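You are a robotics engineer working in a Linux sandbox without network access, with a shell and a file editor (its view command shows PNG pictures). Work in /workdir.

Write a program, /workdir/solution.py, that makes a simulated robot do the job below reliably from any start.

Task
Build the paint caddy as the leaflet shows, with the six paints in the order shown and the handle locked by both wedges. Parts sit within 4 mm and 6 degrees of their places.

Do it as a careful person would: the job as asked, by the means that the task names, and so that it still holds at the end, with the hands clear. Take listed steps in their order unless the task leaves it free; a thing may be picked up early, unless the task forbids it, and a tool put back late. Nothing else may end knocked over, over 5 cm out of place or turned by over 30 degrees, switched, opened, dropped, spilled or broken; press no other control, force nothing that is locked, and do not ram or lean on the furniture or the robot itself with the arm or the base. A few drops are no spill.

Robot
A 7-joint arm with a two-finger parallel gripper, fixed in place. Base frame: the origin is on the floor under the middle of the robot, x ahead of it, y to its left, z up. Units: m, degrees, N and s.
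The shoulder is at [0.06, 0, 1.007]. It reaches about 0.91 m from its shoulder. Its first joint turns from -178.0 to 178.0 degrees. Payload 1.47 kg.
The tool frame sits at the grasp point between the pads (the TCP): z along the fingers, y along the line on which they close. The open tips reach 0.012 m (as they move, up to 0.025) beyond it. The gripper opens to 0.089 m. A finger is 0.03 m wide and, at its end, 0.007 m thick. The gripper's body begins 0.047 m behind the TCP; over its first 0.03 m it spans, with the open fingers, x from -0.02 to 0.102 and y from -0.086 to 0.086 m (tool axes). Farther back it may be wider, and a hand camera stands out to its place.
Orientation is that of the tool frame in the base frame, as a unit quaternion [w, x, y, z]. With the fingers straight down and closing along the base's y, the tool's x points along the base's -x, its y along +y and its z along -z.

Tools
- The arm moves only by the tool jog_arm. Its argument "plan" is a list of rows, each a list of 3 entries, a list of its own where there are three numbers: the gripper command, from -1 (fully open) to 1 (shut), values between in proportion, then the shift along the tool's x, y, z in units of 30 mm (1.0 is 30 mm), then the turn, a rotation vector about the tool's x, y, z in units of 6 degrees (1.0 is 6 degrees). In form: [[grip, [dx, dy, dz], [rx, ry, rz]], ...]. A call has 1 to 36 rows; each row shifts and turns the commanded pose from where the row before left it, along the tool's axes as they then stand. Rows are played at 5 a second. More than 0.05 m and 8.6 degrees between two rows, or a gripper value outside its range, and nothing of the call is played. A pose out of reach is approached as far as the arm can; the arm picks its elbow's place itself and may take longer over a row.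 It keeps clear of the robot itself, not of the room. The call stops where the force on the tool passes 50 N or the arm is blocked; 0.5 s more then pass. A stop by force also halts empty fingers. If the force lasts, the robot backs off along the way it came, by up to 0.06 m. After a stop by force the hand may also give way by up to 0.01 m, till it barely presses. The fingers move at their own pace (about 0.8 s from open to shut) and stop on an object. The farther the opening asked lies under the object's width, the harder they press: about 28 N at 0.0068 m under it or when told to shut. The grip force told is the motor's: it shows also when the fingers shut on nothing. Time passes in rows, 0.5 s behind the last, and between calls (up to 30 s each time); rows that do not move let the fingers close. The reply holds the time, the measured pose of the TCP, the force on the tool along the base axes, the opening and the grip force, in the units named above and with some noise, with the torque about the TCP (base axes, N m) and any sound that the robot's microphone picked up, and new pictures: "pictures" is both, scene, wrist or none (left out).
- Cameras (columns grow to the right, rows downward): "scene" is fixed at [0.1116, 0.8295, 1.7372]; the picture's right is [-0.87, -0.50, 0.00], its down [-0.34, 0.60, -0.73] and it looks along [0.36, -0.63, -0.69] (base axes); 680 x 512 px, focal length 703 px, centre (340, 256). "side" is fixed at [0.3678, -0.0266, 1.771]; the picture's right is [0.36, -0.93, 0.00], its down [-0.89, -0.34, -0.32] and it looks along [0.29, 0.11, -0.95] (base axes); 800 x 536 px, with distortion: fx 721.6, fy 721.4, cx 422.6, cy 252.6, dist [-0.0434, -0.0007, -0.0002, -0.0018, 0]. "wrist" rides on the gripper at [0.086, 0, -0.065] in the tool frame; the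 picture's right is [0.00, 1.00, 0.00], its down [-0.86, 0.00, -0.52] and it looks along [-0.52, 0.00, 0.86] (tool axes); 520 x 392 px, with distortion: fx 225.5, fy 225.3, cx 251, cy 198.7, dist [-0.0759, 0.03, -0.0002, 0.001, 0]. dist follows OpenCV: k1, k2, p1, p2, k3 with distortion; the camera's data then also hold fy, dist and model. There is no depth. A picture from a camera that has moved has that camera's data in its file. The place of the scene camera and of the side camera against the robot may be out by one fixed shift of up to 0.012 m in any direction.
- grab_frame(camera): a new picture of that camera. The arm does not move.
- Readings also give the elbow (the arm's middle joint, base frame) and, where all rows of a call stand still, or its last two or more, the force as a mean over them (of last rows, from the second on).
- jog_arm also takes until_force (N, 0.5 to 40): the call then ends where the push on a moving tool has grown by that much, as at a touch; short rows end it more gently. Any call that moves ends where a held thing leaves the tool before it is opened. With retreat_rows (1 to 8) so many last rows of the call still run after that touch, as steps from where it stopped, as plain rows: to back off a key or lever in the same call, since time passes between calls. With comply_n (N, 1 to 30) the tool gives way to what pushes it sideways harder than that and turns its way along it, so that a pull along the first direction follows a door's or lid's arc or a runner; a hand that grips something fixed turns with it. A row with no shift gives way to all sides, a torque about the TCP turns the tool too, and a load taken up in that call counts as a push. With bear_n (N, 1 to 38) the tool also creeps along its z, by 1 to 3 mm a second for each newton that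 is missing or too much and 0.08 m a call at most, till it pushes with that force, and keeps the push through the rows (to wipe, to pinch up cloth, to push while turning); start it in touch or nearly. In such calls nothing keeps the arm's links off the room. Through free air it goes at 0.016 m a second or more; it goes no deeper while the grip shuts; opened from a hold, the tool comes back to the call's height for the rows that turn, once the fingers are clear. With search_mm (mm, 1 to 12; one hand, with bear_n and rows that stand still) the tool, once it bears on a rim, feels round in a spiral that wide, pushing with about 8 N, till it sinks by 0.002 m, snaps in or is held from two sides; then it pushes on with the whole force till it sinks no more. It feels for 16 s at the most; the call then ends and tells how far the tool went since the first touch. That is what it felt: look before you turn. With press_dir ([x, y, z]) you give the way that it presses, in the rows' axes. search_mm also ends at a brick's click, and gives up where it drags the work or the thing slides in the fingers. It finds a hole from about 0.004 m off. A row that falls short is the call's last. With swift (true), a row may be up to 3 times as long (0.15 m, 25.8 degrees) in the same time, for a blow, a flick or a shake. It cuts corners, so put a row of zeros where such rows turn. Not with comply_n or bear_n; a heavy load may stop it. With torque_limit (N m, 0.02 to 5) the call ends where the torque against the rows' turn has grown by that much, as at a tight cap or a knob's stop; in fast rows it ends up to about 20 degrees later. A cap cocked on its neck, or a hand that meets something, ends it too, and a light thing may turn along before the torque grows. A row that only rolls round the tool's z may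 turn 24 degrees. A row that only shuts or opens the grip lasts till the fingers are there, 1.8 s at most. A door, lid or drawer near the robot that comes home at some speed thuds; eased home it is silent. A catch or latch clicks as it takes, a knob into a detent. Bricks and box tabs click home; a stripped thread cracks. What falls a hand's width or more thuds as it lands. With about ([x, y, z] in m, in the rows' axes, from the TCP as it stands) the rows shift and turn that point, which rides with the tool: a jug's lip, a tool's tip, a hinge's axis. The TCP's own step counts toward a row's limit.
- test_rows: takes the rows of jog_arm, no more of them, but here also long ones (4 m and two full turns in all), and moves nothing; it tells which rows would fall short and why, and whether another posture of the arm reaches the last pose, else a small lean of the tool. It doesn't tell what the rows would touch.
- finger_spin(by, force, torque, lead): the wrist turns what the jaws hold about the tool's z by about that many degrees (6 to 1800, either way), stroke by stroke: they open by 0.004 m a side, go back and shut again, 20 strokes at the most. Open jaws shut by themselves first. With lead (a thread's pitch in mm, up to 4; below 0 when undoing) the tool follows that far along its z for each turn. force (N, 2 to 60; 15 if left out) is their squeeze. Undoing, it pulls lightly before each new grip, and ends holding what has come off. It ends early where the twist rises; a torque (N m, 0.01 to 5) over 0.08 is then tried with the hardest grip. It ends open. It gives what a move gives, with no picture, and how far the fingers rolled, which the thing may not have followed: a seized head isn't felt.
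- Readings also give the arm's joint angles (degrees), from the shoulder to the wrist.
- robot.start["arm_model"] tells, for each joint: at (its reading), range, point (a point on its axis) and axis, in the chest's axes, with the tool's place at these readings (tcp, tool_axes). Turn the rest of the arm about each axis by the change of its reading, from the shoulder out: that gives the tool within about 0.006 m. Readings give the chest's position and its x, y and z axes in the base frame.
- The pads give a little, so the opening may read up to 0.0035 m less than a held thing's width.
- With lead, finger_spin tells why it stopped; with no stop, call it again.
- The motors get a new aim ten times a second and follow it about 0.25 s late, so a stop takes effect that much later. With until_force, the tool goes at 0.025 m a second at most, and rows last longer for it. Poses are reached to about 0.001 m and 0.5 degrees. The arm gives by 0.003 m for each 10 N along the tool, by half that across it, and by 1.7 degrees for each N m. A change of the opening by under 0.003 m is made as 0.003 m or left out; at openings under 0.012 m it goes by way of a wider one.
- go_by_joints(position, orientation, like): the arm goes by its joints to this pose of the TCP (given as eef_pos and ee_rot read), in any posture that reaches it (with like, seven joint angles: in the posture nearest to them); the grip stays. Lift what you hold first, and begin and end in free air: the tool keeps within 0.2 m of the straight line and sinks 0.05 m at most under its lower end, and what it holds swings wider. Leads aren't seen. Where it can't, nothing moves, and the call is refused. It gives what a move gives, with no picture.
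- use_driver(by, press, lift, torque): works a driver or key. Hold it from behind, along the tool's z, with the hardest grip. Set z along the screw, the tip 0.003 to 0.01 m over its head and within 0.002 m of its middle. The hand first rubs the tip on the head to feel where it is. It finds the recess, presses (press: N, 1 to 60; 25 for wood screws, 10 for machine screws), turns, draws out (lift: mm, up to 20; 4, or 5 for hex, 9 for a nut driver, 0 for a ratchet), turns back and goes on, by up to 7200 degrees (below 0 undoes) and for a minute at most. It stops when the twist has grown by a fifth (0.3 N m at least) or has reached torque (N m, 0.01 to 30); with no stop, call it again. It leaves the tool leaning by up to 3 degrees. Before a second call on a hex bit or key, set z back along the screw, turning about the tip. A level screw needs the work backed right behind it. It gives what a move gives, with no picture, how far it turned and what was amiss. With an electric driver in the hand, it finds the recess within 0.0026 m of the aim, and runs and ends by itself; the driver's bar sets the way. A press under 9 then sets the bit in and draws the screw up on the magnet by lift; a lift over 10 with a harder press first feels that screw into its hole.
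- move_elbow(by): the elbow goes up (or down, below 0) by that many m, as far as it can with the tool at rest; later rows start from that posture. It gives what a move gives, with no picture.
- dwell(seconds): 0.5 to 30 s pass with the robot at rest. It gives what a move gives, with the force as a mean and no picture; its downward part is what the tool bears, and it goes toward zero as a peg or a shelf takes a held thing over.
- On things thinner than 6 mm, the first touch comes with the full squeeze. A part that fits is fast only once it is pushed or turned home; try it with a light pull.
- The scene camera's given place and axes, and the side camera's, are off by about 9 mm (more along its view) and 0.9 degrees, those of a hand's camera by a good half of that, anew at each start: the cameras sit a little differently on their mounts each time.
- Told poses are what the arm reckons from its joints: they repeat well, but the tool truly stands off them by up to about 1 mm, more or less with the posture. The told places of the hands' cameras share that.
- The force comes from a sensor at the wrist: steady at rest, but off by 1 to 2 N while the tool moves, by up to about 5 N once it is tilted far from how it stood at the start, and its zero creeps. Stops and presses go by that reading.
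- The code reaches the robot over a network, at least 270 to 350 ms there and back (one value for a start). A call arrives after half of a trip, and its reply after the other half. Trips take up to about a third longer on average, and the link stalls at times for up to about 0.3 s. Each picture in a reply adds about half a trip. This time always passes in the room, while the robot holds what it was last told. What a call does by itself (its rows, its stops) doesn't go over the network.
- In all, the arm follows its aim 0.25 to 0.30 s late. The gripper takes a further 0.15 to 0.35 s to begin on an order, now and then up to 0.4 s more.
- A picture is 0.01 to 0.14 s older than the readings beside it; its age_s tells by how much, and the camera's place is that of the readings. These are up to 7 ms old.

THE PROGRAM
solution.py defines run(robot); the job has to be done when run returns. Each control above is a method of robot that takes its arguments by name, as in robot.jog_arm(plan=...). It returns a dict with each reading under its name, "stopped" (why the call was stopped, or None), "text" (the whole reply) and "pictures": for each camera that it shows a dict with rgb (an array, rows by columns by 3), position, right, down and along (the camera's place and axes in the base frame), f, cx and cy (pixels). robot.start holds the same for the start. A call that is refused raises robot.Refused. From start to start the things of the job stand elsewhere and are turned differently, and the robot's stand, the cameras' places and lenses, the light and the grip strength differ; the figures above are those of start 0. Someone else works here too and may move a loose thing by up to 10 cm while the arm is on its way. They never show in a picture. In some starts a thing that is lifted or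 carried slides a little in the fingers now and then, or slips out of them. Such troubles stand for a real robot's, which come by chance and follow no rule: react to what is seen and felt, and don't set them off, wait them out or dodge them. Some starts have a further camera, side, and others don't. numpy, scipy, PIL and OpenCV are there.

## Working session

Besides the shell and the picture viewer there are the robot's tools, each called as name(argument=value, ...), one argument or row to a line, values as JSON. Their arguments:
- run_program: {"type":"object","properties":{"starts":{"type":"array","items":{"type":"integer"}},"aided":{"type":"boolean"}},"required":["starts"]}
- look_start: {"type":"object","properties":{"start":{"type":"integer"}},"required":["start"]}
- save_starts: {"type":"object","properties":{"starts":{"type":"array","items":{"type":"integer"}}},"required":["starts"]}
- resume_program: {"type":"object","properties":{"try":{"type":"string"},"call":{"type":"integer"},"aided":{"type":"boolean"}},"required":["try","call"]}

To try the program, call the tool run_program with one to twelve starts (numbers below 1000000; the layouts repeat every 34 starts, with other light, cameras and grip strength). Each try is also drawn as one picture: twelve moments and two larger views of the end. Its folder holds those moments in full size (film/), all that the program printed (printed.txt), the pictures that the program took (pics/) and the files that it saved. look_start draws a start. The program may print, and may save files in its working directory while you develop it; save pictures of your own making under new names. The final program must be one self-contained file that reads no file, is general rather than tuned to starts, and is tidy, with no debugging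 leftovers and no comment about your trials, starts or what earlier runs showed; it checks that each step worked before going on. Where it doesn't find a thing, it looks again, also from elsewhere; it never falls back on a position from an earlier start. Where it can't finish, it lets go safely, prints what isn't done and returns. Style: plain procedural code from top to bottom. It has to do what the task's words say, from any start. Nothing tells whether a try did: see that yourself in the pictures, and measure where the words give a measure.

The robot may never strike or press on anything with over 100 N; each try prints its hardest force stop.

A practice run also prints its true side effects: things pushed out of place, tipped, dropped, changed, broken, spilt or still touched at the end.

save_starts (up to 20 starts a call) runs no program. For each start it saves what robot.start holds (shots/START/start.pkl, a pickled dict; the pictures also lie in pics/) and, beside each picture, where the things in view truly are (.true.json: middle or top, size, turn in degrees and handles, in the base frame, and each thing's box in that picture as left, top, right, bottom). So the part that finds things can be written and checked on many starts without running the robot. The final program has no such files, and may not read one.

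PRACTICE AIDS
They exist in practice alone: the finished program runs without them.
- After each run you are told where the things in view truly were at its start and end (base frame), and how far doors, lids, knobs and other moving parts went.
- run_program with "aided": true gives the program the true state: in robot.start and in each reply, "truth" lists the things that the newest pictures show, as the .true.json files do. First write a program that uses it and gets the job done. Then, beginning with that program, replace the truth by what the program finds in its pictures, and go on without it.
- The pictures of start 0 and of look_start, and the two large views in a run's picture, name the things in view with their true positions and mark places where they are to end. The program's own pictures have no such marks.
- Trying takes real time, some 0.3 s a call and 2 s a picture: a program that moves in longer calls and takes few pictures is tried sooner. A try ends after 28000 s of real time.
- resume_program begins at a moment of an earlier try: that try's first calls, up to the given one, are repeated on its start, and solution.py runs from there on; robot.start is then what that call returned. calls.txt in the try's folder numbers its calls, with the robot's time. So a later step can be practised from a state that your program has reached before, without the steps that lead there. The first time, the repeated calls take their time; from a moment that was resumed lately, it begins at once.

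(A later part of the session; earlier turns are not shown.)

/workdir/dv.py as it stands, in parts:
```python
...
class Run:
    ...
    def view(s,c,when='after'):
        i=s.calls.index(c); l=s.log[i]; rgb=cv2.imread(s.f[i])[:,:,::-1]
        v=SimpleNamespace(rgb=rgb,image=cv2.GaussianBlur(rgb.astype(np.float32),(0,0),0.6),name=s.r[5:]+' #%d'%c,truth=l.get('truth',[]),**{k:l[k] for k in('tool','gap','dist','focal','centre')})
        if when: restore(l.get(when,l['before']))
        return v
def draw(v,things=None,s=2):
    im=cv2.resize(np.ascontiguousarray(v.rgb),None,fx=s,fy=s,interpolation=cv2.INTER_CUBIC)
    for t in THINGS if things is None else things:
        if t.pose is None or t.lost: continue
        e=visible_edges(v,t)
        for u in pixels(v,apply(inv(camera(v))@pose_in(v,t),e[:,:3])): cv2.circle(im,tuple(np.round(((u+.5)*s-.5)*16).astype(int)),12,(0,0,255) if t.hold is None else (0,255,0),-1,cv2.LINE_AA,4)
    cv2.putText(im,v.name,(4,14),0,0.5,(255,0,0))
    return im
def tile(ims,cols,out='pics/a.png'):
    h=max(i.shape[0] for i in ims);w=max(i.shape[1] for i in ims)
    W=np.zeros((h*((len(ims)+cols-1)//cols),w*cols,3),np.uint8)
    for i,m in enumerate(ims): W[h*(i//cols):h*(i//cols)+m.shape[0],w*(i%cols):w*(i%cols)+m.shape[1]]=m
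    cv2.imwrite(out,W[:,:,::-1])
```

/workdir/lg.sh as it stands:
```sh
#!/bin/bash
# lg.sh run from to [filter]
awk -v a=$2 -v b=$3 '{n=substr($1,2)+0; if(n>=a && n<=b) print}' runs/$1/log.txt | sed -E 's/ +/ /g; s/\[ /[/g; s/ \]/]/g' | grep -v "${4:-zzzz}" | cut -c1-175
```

```bash
cd /workdir && cat > t28.py <<'E'
from dv import *
ims=[]
for r,c,w in (('034_start60',340,'before'),('034_start60',340,'after'),('034_start44',445,'before'),('034_start44',445,'after')):
    v=Run(r).view(c,w); ims.append(draw(v,[handle,base],s=1.5))
tile(ims,2)
E
python t28.py; ./lg.sh 034_start58 160 280 'fit \(work\|base\|deck\)' | cut -c1-165 | grep -v 'truth \(seal\|bott\|hand\|paint\)' | head -64
```

```text
#165 t449 fit divider [0.25 0. -0.17 -0. -0. -0.02] sup 1.00 [66.17 254.81 -0.14 0. 0. -0.14]
#165 t449 fit divider [0.02 0.2 -0.13 0. -0. -0.01] sup 1.00 [66.19 255.01 -0.28 0. 0. -0.15]
#167 t454 move ok [65.87 231.71 43.13 -0.12 0.12 89.85] err [-0.3 -0.25 0.59 -0. -0.15 0.] F [0.5, -0.3, 0.2] [0.06, 0.07, 0.01]
#168 t455 fit divider [0.01 0. 0.07 0. 0. 0.03] sup 0.89 [66.19 255.01 0.1 0. 0. -0.12]
#168 t455 fit divider [-0. 0. 0.06 0. 0. -0.] sup 0.89 [66.19 255.01 0.16 0. 0. -0.12]
#170 t458 shut 6.0 26.9 [0.5, -0.6, 0.1]
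#170 t458 ROUTE 0s 68 [66 255 31 0] [19 255 31 0] [-30 207 31 0] [-78 183 19 0] [-96 135 19 0] [-96 87 19 0] [-87 39 19 0] [-63 9 78 20] [-18 6 79 30] [0 0 78 30]
#173 t484 move ok [0.4 0.18 78.17 -0.09 0.12 29.94] err [-0. 0.52 -0.2 0.13 -0.05 0.06] F [0.2, -0.4, -0.6] [0.04, 0.03, 0.0]
#174 t485 HELD truth-est [-1. -0.85 1.52] yaw -60.0 tilt 3 est [-0.02 0.05 30.]
#174 t485 hold [0.01 -0.12 3.82 -0.01 -0. 0.05] sup 0.90 slid 3.8 turned 0.0 SLID
#175 t489 move ok [-0.11 0.38 73.55 0.32 -0.01 0.49] err [0.11 0.08 -0.42 -0.01 0.32 -0.49] F [0.9, 0.1, 0.0] [0.34, -0.08, 0.53]
#176 t490 HELD truth-est [-0.97 -0.58 -2.31] yaw -89.0 tilt 2 est [0.22 0.06 0.11]
#176 t490 hold [-0. -0.34 0. -0.02 -0. -0.35] sup 0.97 slid 3.8 turned 0.3 SLID
#177 t492 move STOP [0.1 0.6 72.87 -0. 0.14 0.18] err [0.53 0.27 0.05 0.14 -0.02 0.05] F [0.5, -0.6, -0.1] [0.42, 0.0, 0.43]
#178 t493 move ok [-0.15 1.2 77.77 -0.25 0.38 -0.46] err [0.8 -0.31 1. 0.24 -0.24 0.65] F [0.1, 1.6, -2.7] [0.25, 0.08, 0.04]
#178 t493 NOTE divider: it does not go in
#178 t493 --- step
#178 t493 PUT divider [-89.46 -1.15 0.02 0. 0. 1.05] att [-0.16 0.02 89.9]
#178 t493 ROUTE 0s 17 [0 1 193 0] [-12 0 193 0] [-24 0 193 0] [-36 3 79 0] [-48 3 79 0] [-60 2 79 0] [-72 2 45 0] [-84 2 19 0] [-89 -1 19 1] [-89 -1 19 1]
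#179 t507 move STOP [-68.51 3.15 65.9 0.32 0.14 -0.14] err [0.63 -0.71 -0.06 0. 0.32 0.32] F [0.6, -0.3, -0.4] [0.05, 0.09, 0.01]
#180 t509 move ok [-68.52 3.85 77.6 0.32 0.14 -0.14] err [0.7 -0.01 0.3 -0. -0. 0.] F [0.3, -0.7, -0.5] [-0.02, 0.05, 0.0]
#181 t510 truth caddy side [-92.72 1.34 42.37] -92.0 0
#181 t510 truth caddy side [0.32 -0.28 42.37] -92.0 0
#181 t510 HELD truth-est [-1.02 0.68 -2.64] yaw -92.0 tilt 0 est [0.39 0.04 -0.17]
#181 t510 truth caddy base [-46.71 1.01 95.37] -92.0 0
#181 t510 hold [-0.01 0.34 -0. 0.02 0. 0.33] sup 0.93 slid 3.8 turned 0.0 SLID
#181 t510 PUT divider [-88.94 -29.14 0.02 0. 0. 1.05] att [-0.16 0.01 90.23]
#181 t510 ROUTE 0s 8 [-68 4 45 0] [-75 4 45 0] [-80 -2 36 0] [-86 -8 20 0] [-89 -11 20 1] [-92 -17 19 1] [-92 -23 19 1] [-89 -29 19 1] [-89 -29 19 1]
#182 t512 move STOP [-68.35 3.64 65.6 0.32 0.16 -0.48] err [0.14 -0.3 0.53 0.05 -0.03 -0.02] F [0.2, -0.2, 0.7] [0.02, 0.1, 0.0]
#183 t514 move ok [-68.42 3.83 77.7 0.32 -0.01 -0.48] err [0.2 -0.2 -0.1 -0.16 0. -0.] F [0.4, -0.5, -0.3] [0.06, 0.07, 0.0]
#184 t515 HELD truth-est [-1.81 -0.07 -3.06] yaw -92.0 tilt 0 est [0.35 0.07 -0.51]
#184 t515 hold [-0. -0.03 -0. -0. 0. 0.03] sup 0.93 slid 3.8 turned 0.1 SLID
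#185 t517 move STOP [-68.87 3.73 65.6 0.32 0.16 -0.51] err [0.09 -0.3 -0.1 0.04 -0.01 -0.02] F [0.2, -0.5, 0.8] [0.07, 0.08, 0.01]
#186 t518 --- step
#191 t528 truth caddy divider [-68.72 1.68 93.37] -92.0 0
#201 t547 SPOT divider False 10s 
#213 t581 SPOT divider False 16s 
#225 t615 SPOT divider False 9s 
#237 t649 SPOT divider False 16s 
#249 t684 SPOT divider False 8s 
#261 t716 SPOT divider True 14s sup 0.49
#261 t716 SETTLED mid [-270.18 198.88 1.51] rot [0.3 -64.17 0.22] slant 64 height None
#261 t716 --- step
#261 t716 TAKE divider tool [0. 0. 65.04 127.28 127.28 0.] w 6 41.2 slack 12.0 att [0.3 -52.17 90.18]
#265 t740 fit divider [-2.87 0.19 0.21 -0.04 2.1 0.1] sup 0.45 [-249.04 199.22 -11.92 0.21 -62.07 0.29]
#267 t745 move ok [-298.29 199.1 29.16 -39.18 -39. 84.12] err [0.19 0.51 0.83 0.06 -0.21 -0.21] F [2.2, 2.0, 0.1] [-0.2, 0.22, -0.22]
#268 t746 fit divider [0.1 -2.56 -0.11 0.07 -2.66 -0.02] sup 0.47 [-248.87 196.66 -11.89 0.29 -64.73 0.3]
#270 t749 shut 0.0 15.6 [2.4, 2.2, 0.1]
#271 t751 NOTE divider: the fingers have missed it
#271 t751 --- step
```

View /workdir/pics/a.png

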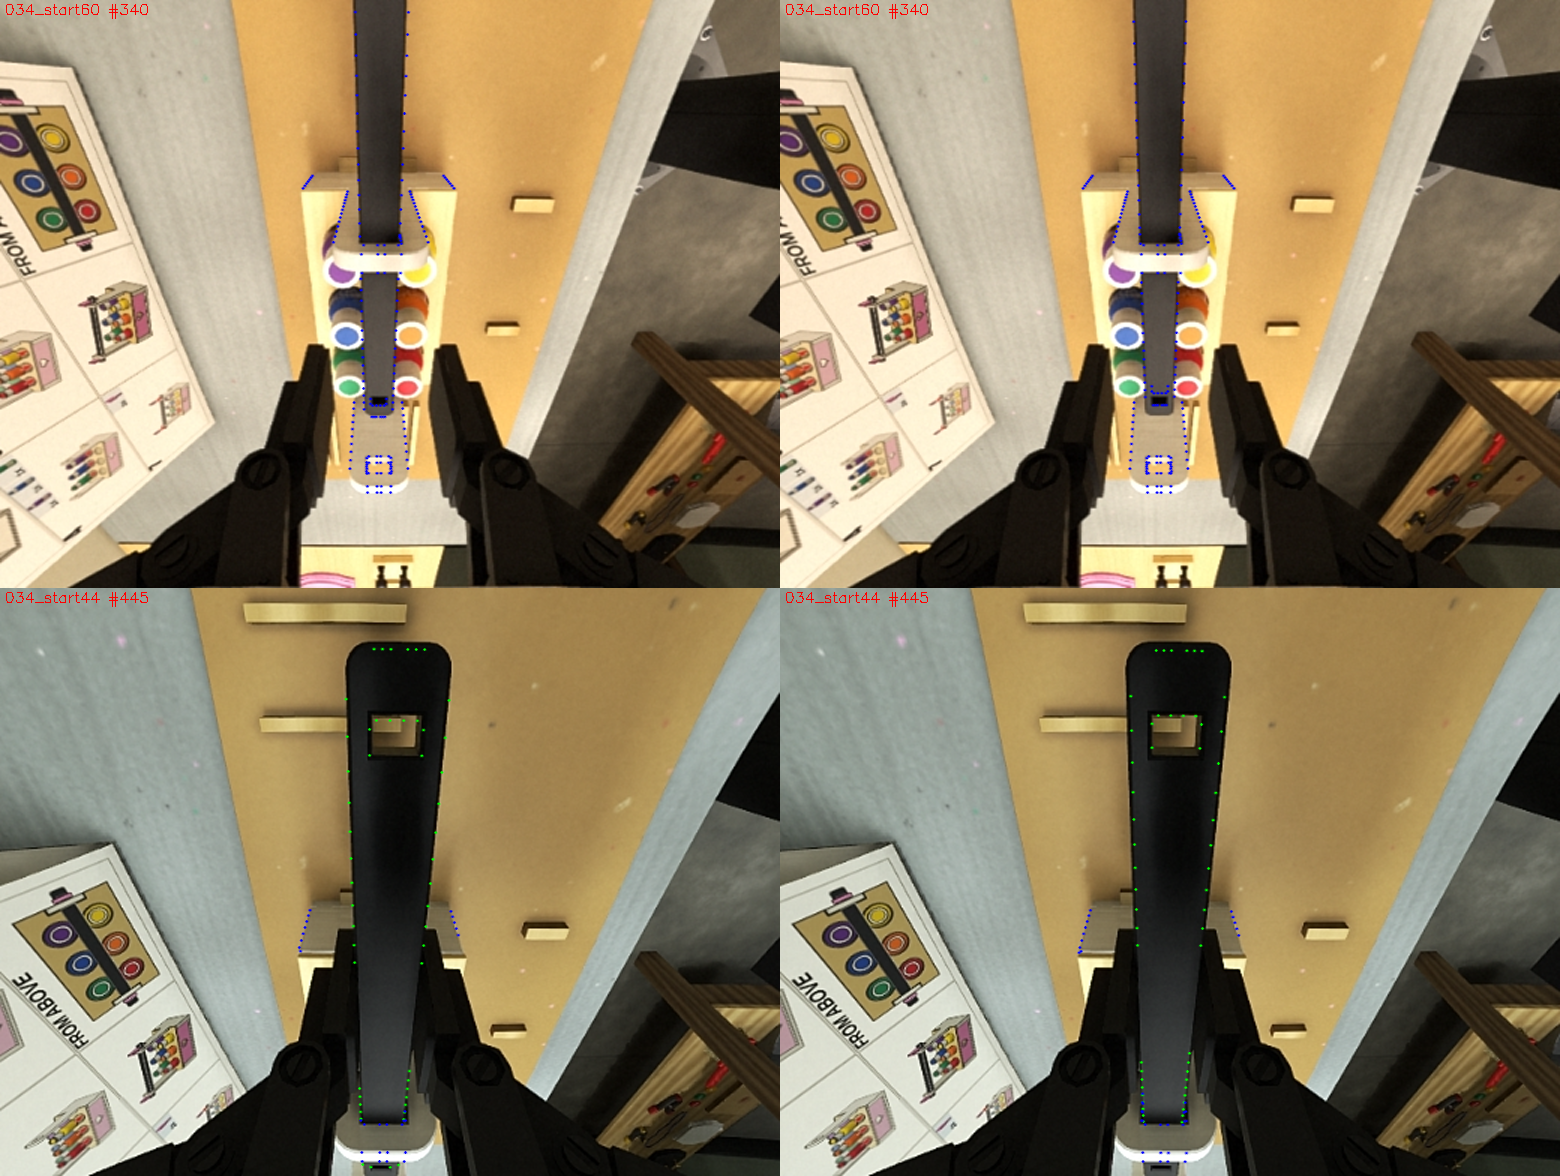

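```bash
cd /workdir && ./lg.sh 034_start38 50 225 'fit \|--- step' | cut -c1-200 | grep -v 'truth \(seal\|bott\|hand\|paint\)' | head -60
```

```text
#50 t126 move ok [-46.77 -0.19 14.15 0.24 -0.01 -0.07] err [-0.37 0.22 -1.14 -0.01 0.24 0.07] F [-0.1, -0.1, -0.4] [0.01, -0.01, 0.0]
#51 t128 move STOP [-46.07 -0.31 9.64 0.08 -0.01 -0.07] err [-0.37 0.92 0.02 -0.01 0.08 0.07] F [-0.1, -0.4, 0.1] [0.06, 0.01, 0.02]
#55 t134 truth caddy side [-45.32 1.08 35.13] -90.0 0
#55 t134 ===== back side
#55 t134 TAKE back side tool [0. 0. 44. 127.28 127.28 0.] w 6 26 slack 0.0 att [0. 0. 89.89]
#63 t149 move ok [9.3 255.1 43.3 -0.15 0.14 89.6] err [0.16 0.23 0.69 -0.01 -0.19 0.24] F [-0.1, 0.0, -0.1] [0.0, -0.01, 0.02]
#66 t153 shut 5.9 25.4 [0.1, -0.1, 0.0]
#66 t153 ROUTE 0s 68 [9 255 31 0] [-37 207 31 0] [-85 180 19 0] [-97 132 19 0] [-97 84 19 0] [-85 36 19 0] [-64 9 78 30] [-16 3 79 30] [32 -3 78 30] [47 0 78 30]
#68 t172 move ok [-73.34 8.74 76.77 0.08 0.18 20.2] err [-0.01 -0.2 1.02 0.17 0.07 -0.21] F [-0.1, 0.2, -0.8] [-0.04, -0.01, 0.02]
#68 t172 INJECT [-73.34 8.74 76.77 0.08 0.18 20.2]
#69 t174 move ok [-58.16 8.74 120.4 -0.02 0.16 119.83] err [-0.18 -0.17 0.96 0.1 0.02 0.17] F [-0.1, -0.1, -0.1] [0.02, -0.01, 0.02]
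#69 t174 NOTE back side: injected drop
#74 t185 truth caddy side [-88.53 3.86 7.99] -90.0 81
#84 t203 SPOT back side True 19s sup 0.96
#84 t203 SETTLED mid [-90.41 2.83 6.38] rot [0.16 83.92 -0.23] slant 84 height None
#84 t203 DRAG back side
#86 t226 shut 0.0 21.1 [-0.1, -0.3, -0.3]
#88 t232 move STOP [-90.17 2.78 36.38 0.16 0.12 -149.88] err [-0.18 -0.18 0.06 -0.08 -0.14 0.09] F [-0.2, 0.2, 0.4] [-0.04, 0.03, 0.02]
#90 t237 NOTE back side: there is no room to take it
#95 t248 truth caddy side [-93.46 1.45 3.88] -90.0 90
#105 t266 SPOT back side True 20s sup 0.93
#105 t266 SETTLED mid [-95.08 0.92 4.06] rot [-126.98 0.12 -127.53] slant 90 height None
#105 t266 DRAG back side
#107 t285 shut 0.0 21.1 [0.2, -0.3, -0.3]
#109 t291 move STOP [-95.16 0.97 30.55 0.1 0.14 90.08] err [0.04 -0.08 0.01 0.16 -0. 0.16] F [0.0, -0.2, 0.4] [0.04, 0.03, 0.02]
#111 t302 NOTE back side: there is no room to take it
#116 t312 truth caddy side [-92.76 72.67 3.82] -92.0 90
#126 t330 SPOT back side True 10s sup 0.94
#126 t330 SETTLED mid [-94.11 71.82 4.15] rot [1.77 89.7 -1.56] slant 90 height None
#126 t330 TAKE back side tool [-20.38 68. 25.1 69.28 69.28 69.28] w 50 64 slack 0.0 att [0.15 -0.29 87.75]
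#132 t353 move ok [-90.86 139.83 24.02 0.1 0.14 87.95] err [0.05 0.66 0.67 -0.04 -0.08 -0.03] F [-0.1, -0.2, -0.4] [0.03, -0.03, 0.02]
#135 t358 shut 50.4 26.0 [0.0, -0.2, -0.4]
#136 t360 move ok [-119.05 72.55 19.21 1.78 89.66 -1.31] err [-0.25 -0.32 0.48 -0.17 -0.16 -0.21] F [-0.1, 0.1, -0.6] [0.01, -0.02, 0.01]
#136 t360 PUT back side [32.61 -254.61 18.87 0.01 89.99 -0.04] att [-0.16 0. 89.84]
#136 t360 ROUTE 0s 67 [-119 73 30 -1] [-138 30 44 0] [-135 -18 44 0] [-132 -66 44 0] [-123 -114 122 0] [-123 -162 127 0] [-75 -207 123 0] [-27 -234 102 0] [21 -255 102 0] [33 
#139 t387 move ok [31.2 -254.94 38.99 0.06 89.99 -0.36] err [-0.39 -1.12 -0.92 -0. -0.17 0.24] F [0.1, -0.2, -0.4] [0.07, 0.02, 0.03]
#140 t392 move STOP [31.61 -254.74 20.59 0.06 89.99 -0.36] err [-0.18 -0.72 0.04 -0. -0.17 0.24] F [-0.2, 0.0, 0.2] [0.06, -0.01, 0.01]
#147 t404 truth caddy side [58.18 -254.72 20.2] -90.0 90
#157 t424 SPOT back side True 9s sup 0.79
#157 t424 SETTLED mid [56.94 -255.05 22.23] rot [0.18 85.04 0.2] slant 85 height None
#157 t424 TAKE back side tool [-20.38 0. 25.1 -69.28 69.28 -69.28] w 50 64 slack 0.0 att [0.25 -4.95 -90.14]
#163 t452 move ok [55.79 -255.57 42.04 3.55 -3.33 -89.8] err [-0.13 -0.42 0.54 0.11 -0.14 -0.12] F [-0.4, 0.0, 0.1] [0.0, -0.06, 0.02]
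#166 t457 shut 0.0 20.8 [0.1, -0.5, 4.9]
#167 t459 NOTE back side: the fingers have missed it
#172 t469 truth caddy side [81.8 -256.11 19.15] -90.0 90
#182 t488 SPOT back side True 10s sup 0.90
#182 t488 SETTLED mid [81.18 -256.6 19.47] rot [0.32 90.41 -0.23] slant 90 height None
#182 t488 SPOT deck True 11s sup 0.99
#182 t488 SETTLED mid [34.95 -254.35 12.24] rot [0. -0. -179.72] slant 0 height 10.0
#182 t488 TAKE back side tool [-21.88 0. 25.1 -69.28 69.28 -69.28] w 50 57 slack 0.0 att [0.08 0.42 -90.59]
#188 t527 move ok [81.05 -256.59 40.32 -0.52 0.48 -90.41] err [-0.26 0.34 0.86 -0.06 -0.09 0.07] F [-0.4, -0.3, -0.2] [0.04, -0.06, 0.01]
#191 t532 shut 50.8 25.9 [0.0, -0.2, -0.2]
#192 t534 move ok [55.76 -257.38 34.3 0.39 90.8 0.] err [0.05 0.34 0.51 -0.14 0.28 -0.11] F [-0.4, -0.2, -0.8] [0.04, -0.06, 0.01]
#192 t534 PUT back side [-26. 0. 63. -127.28 -0. 127.28] att [0.3 0.01 89.76]
#192 t534 ROUTE 1s 76 [56 -257 38 0] [2 -255 39 0] [-3 -224 39 27] [-36 -192 99 36] [-90 -147 131 36] [-135 -93 43 36] [-153 -76 43 70] [-95 -29 43 121] [-44 0 82 127] [-26 0 
#196 t572 move ok [-26.62 -1.16 81.73 127.1 0.11 -127.08] err [-1.22 -0.62 0.27 -0.01 -0.14 -0.24] F [-0.1, -0.3, -0.9] [0.05, -0.01, 0.01]
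#197 t577 move STOP [-26.32 -1.17 62.43 127.1 0.11 -127.08] err [-1.22 -0.32 0.05 -0.01 -0.14 -0.24] F [0.0, -0.1, 0.0] [0.04, -0.01, 0.01]
#204 t590 truth caddy side [-50.82 0.27 63.] 90.0 90
#214 t609 SPOT back side True 26s sup 0.82
#214 t609 SETTLED mid [-51.16 -0.08 64.11] rot [0.35 -88.61 0.28] slant 89 height None
```

```bash
cd /workdir && grep -h -B2 "SLID" runs/03[04]_*/log.txt | grep -B1 SLID | grep -v '^--' | sed -E 's/ +/ /g; s/\[ /[/g; s/ \]/]/g' | paste - - | awk '!s[$NF $(NF-3) $(NF-1)]++' | cut -c1-210 | head -30; cat t18.py | head -30; cat t23.py
```

```text
#83 t225 HELD truth-est [0.48 -0.7 23.62] yaw -65.0 tilt 4 est [-0.36 1.87 24.5]	#83 t225 hold [1.26 0.21 22.63 0. -0.41 0.01] sup 0.86 slid 22.7 turned 0.4 SLID
#167 t447 HELD truth-est [-1.87 -0.05 14.46] yaw -60.0 tilt 0 est [0.19 0.19 29.8]	#167 t447 hold [-0.01 0.15 11.87 0. -0. -0.05] sup 1.00 slid 11.9 turned 0.1 SLID
#342 t922 HELD truth-est [-0.21 0.27 3.5] yaw -81.0 tilt 0 est [-0.04 0.24 -0.2]	#342 t922 hold [0.1 -0.17 3.03 0.01 0. 0.] sup 0.84 slid 3.0 turned 0.0 SLID
#251 t632 HELD truth-est [0.24 0.24 5.16] yaw -90.0 tilt 0 est [-0.02 0.03 0.07]	#251 t632 hold [0.03 -0.23 5.65 0.09 0. 0.38] sup 0.79 slid 5.7 turned 0.4 SLID
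#406 t1100 HELD truth-est [0.11 -0.15 3.11] yaw -90.0 tilt 3 est [0.12 0.1 -0.09]	#406 t1100 hold [0.02 0.17 6.5 -0. 1.01 0.04] sup 0.88 slid 6.5 turned 1.0 SLID
#541 t1565 HELD truth-est [0.49 0.6 4.09] yaw -81.0 tilt 0 est [0.05 0.1 0.11]	#541 t1565 hold [0.12 -0.09 4.34 0.07 0. 0.] sup 0.85 slid 4.3 turned 0.1 SLID
#405 t1051 HELD truth-est [0.44 -0.09 3.72] yaw -81.0 tilt 0 est [-0.01 -0.01 -0.02]	#405 t1051 hold [0.05 0.05 4.01 -0.06 0. -0.] sup 0.83 slid 4.0 turned 0.1 SLID
#243 t609 HELD truth-est [-0.05 0.11 3.17] yaw -98.0 tilt 0 est [0.13 -0. 0.27]	#243 t609 hold [0.13 -0.03 4.05 -0.01 0. 0.] sup 0.90 slid 4.0 turned 0.0 SLID
#414 t1033 HELD truth-est [-1.13 -0.46 7.55] yaw -91.0 tilt 5 est [0.11 -0.2 -0.19]	#414 t1033 hold [-0.53 -0. 6.32 -0. 5.49 -0.03] sup 0.94 slid 6.3 turned 5.5 SLID
#33 t98 HELD truth-est [-0.66 -1.08 -0.4] yaw -90.0 tilt 0 est [0.02 0.07 -0.04]	#33 t98 hold [-0.49 -0.27 8.34 0.01 0. -0.03] sup 0.87 slid 8.4 turned 0.0 SLID
#33 t95 HELD truth-est [0.41 -0.4 18.54] yaw -90.0 tilt 0 est [0.03 0.01 0.07]	#33 t95 hold [-0.04 0.03 17.32 -0.03 0. 0.04] sup 0.84 slid 17.3 turned 0.1 SLID
#56 t146 HELD truth-est [-2.34 -0.61 -0.58] yaw -90.0 tilt 0 est [0.03 -0.04 0.05]	#56 t146 hold [-0.5 0.01 5.08 -0.05 0. -0.08] sup 0.88 slid 5.1 turned 0.1 SLID
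#163 t421 HELD truth-est [-1.7 0.09 4.61] yaw -90.0 tilt 1 est [-0.08 0.1 -0.08]	#163 t421 hold [-0.42 0.05 4.98 0.34 0. 0.3] sup 0.86 slid 5.0 turned 0.5 SLID
#165 t424 HELD truth-est [-1.06 0.4 -0.99] yaw -90.0 tilt 1 est [-0.05 -0.35 0.12]	#165 t424 hold [-0.03 -0. 0. 0.15 0. 0.] sup 0.90 slid 5.0 turned 0.6 SLID
#445 t1152 HELD truth-est [1.25 0.19 -0.45] yaw -90.0 tilt 1 est [0.4 0.07 -0.01]	#445 t1152 hold [0.31 0.46 6.63 -0. 0. -0.08] sup 0.80 slid 6.7 turned 0.1 SLID
#454 t1169 truth caddy base [-0.33 -0.3 90.46] -90.0 2	#454 t1169 hold [25.64 -0.31 -0.03 -0. 0. 0.22] sup 0.15 slid 26.9 turned 0.2 SLID
#457 t1178 truth caddy base [-8.46 -13.22 106.46] -95.0 12	#457 t1178 hold [24. -0. -0.03 -0. -0. 0.02] sup 0.00 slid 50.5 turned 0.2 SLID
#487 t1249 truth caddy base [-1.15 -74.67 98.41] -91.0 7	#487 t1249 hold [0. 0.16 -0.21 0. -11.73 -0.07] sup 0.85 slid 0.3 turned 11.7 SLID
#523 t1329 truth caddy base [-1.84 -124.11 103.79] -92.0 10	#523 t1329 hold [1.01 0.15 0.61 -0.04 -5.9 -0.22] sup 0.85 slid 1.2 turned 5.9 SLID
#153 t408 HELD truth-est [0.21 -0.33 4.72] yaw -90.0 tilt 0 est [0.15 -0.15 -0.13]	#153 t408 hold [0.54 -0.12 4.94 0.21 0. 0.31] sup 0.88 slid 5.0 turned 0.4 SLID
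#505 t1296 HELD truth-est [-6.54 -0.17 10.45] yaw -90.0 tilt 4 est [-0.25 -0.13 0.16]	#505 t1296 hold [-6.47 -0.26 8.85 0. 3.3 0.02] sup 0.81 slid 11.0 turned 3.3 SLID
#174 t485 HELD truth-est [-1. -0.85 1.52] yaw -60.0 tilt 3 est [-0.02 0.05 30.]	#174 t485 hold [0.01 -0.12 3.82 -0.01 -0. 0.05] sup 0.90 slid 3.8 turned 0.0 SLID
#176 t490 HELD truth-est [-0.97 -0.58 -2.31] yaw -89.0 tilt 2 est [0.22 0.06 0.11]	#176 t490 hold [-0. -0.34 0. -0.02 -0. -0.35] sup 0.97 slid 3.8 turned 0.3 SLID
#184 t515 HELD truth-est [-1.81 -0.07 -3.06] yaw -92.0 tilt 0 est [0.35 0.07 -0.51]	#184 t515 hold [-0. -0.03 -0. -0. 0. 0.03] sup 0.93 slid 3.8 turned 0.1 SLID
from dv import *
import sys
bad=0;n=0;t0=time.time()
for r,c,v,snap,cen,tilt,d in pickle.load(open('holds.pkl','rb')):
    v.image=cv2.GaussianBlur(v.rgb.astype(np.float32),(0,0),0.6); restore(snap); t=arm.held
    s=check_hold(t,v); p=v.tool@t.hold; e=v.tool[:3,:3].T@(cen-apply(p,t.shape.middle)); n+=1
    w=norm(e)>2.6 or abs(slant(p[:3,2])-tilt)>2.5; bad+=w
    if w or (len(sys.argv)>1 and norm(d)>2.8): print(r,c,t.name,'true',d.round(1),'err',e.round(1),'tilt %d/%.0f'%(tilt,slant(p[:3,2])),'sup %.2f'%support(t,[v]),'BAD' if w else '')
print(n,bad,time.time()-t0)
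from dv import *
R=Run('029_start21')
for c,true in ((475,0),(479,0),(491,17.5),(611,17.5),(569,17.5)):
  for d in (0,-10,10,17):
    v=R.view(c,'before'); handle.hold=None; handle.lost=False; handle.height=150
    handle.pose=base.pose@pose(0,d,150.1,rz=180); t0=time.time(); measure(handle,[v]); print(c,true,d,between(base.pose,handle.pose)[:3],'%.2f'%(time.time()-t0))
```

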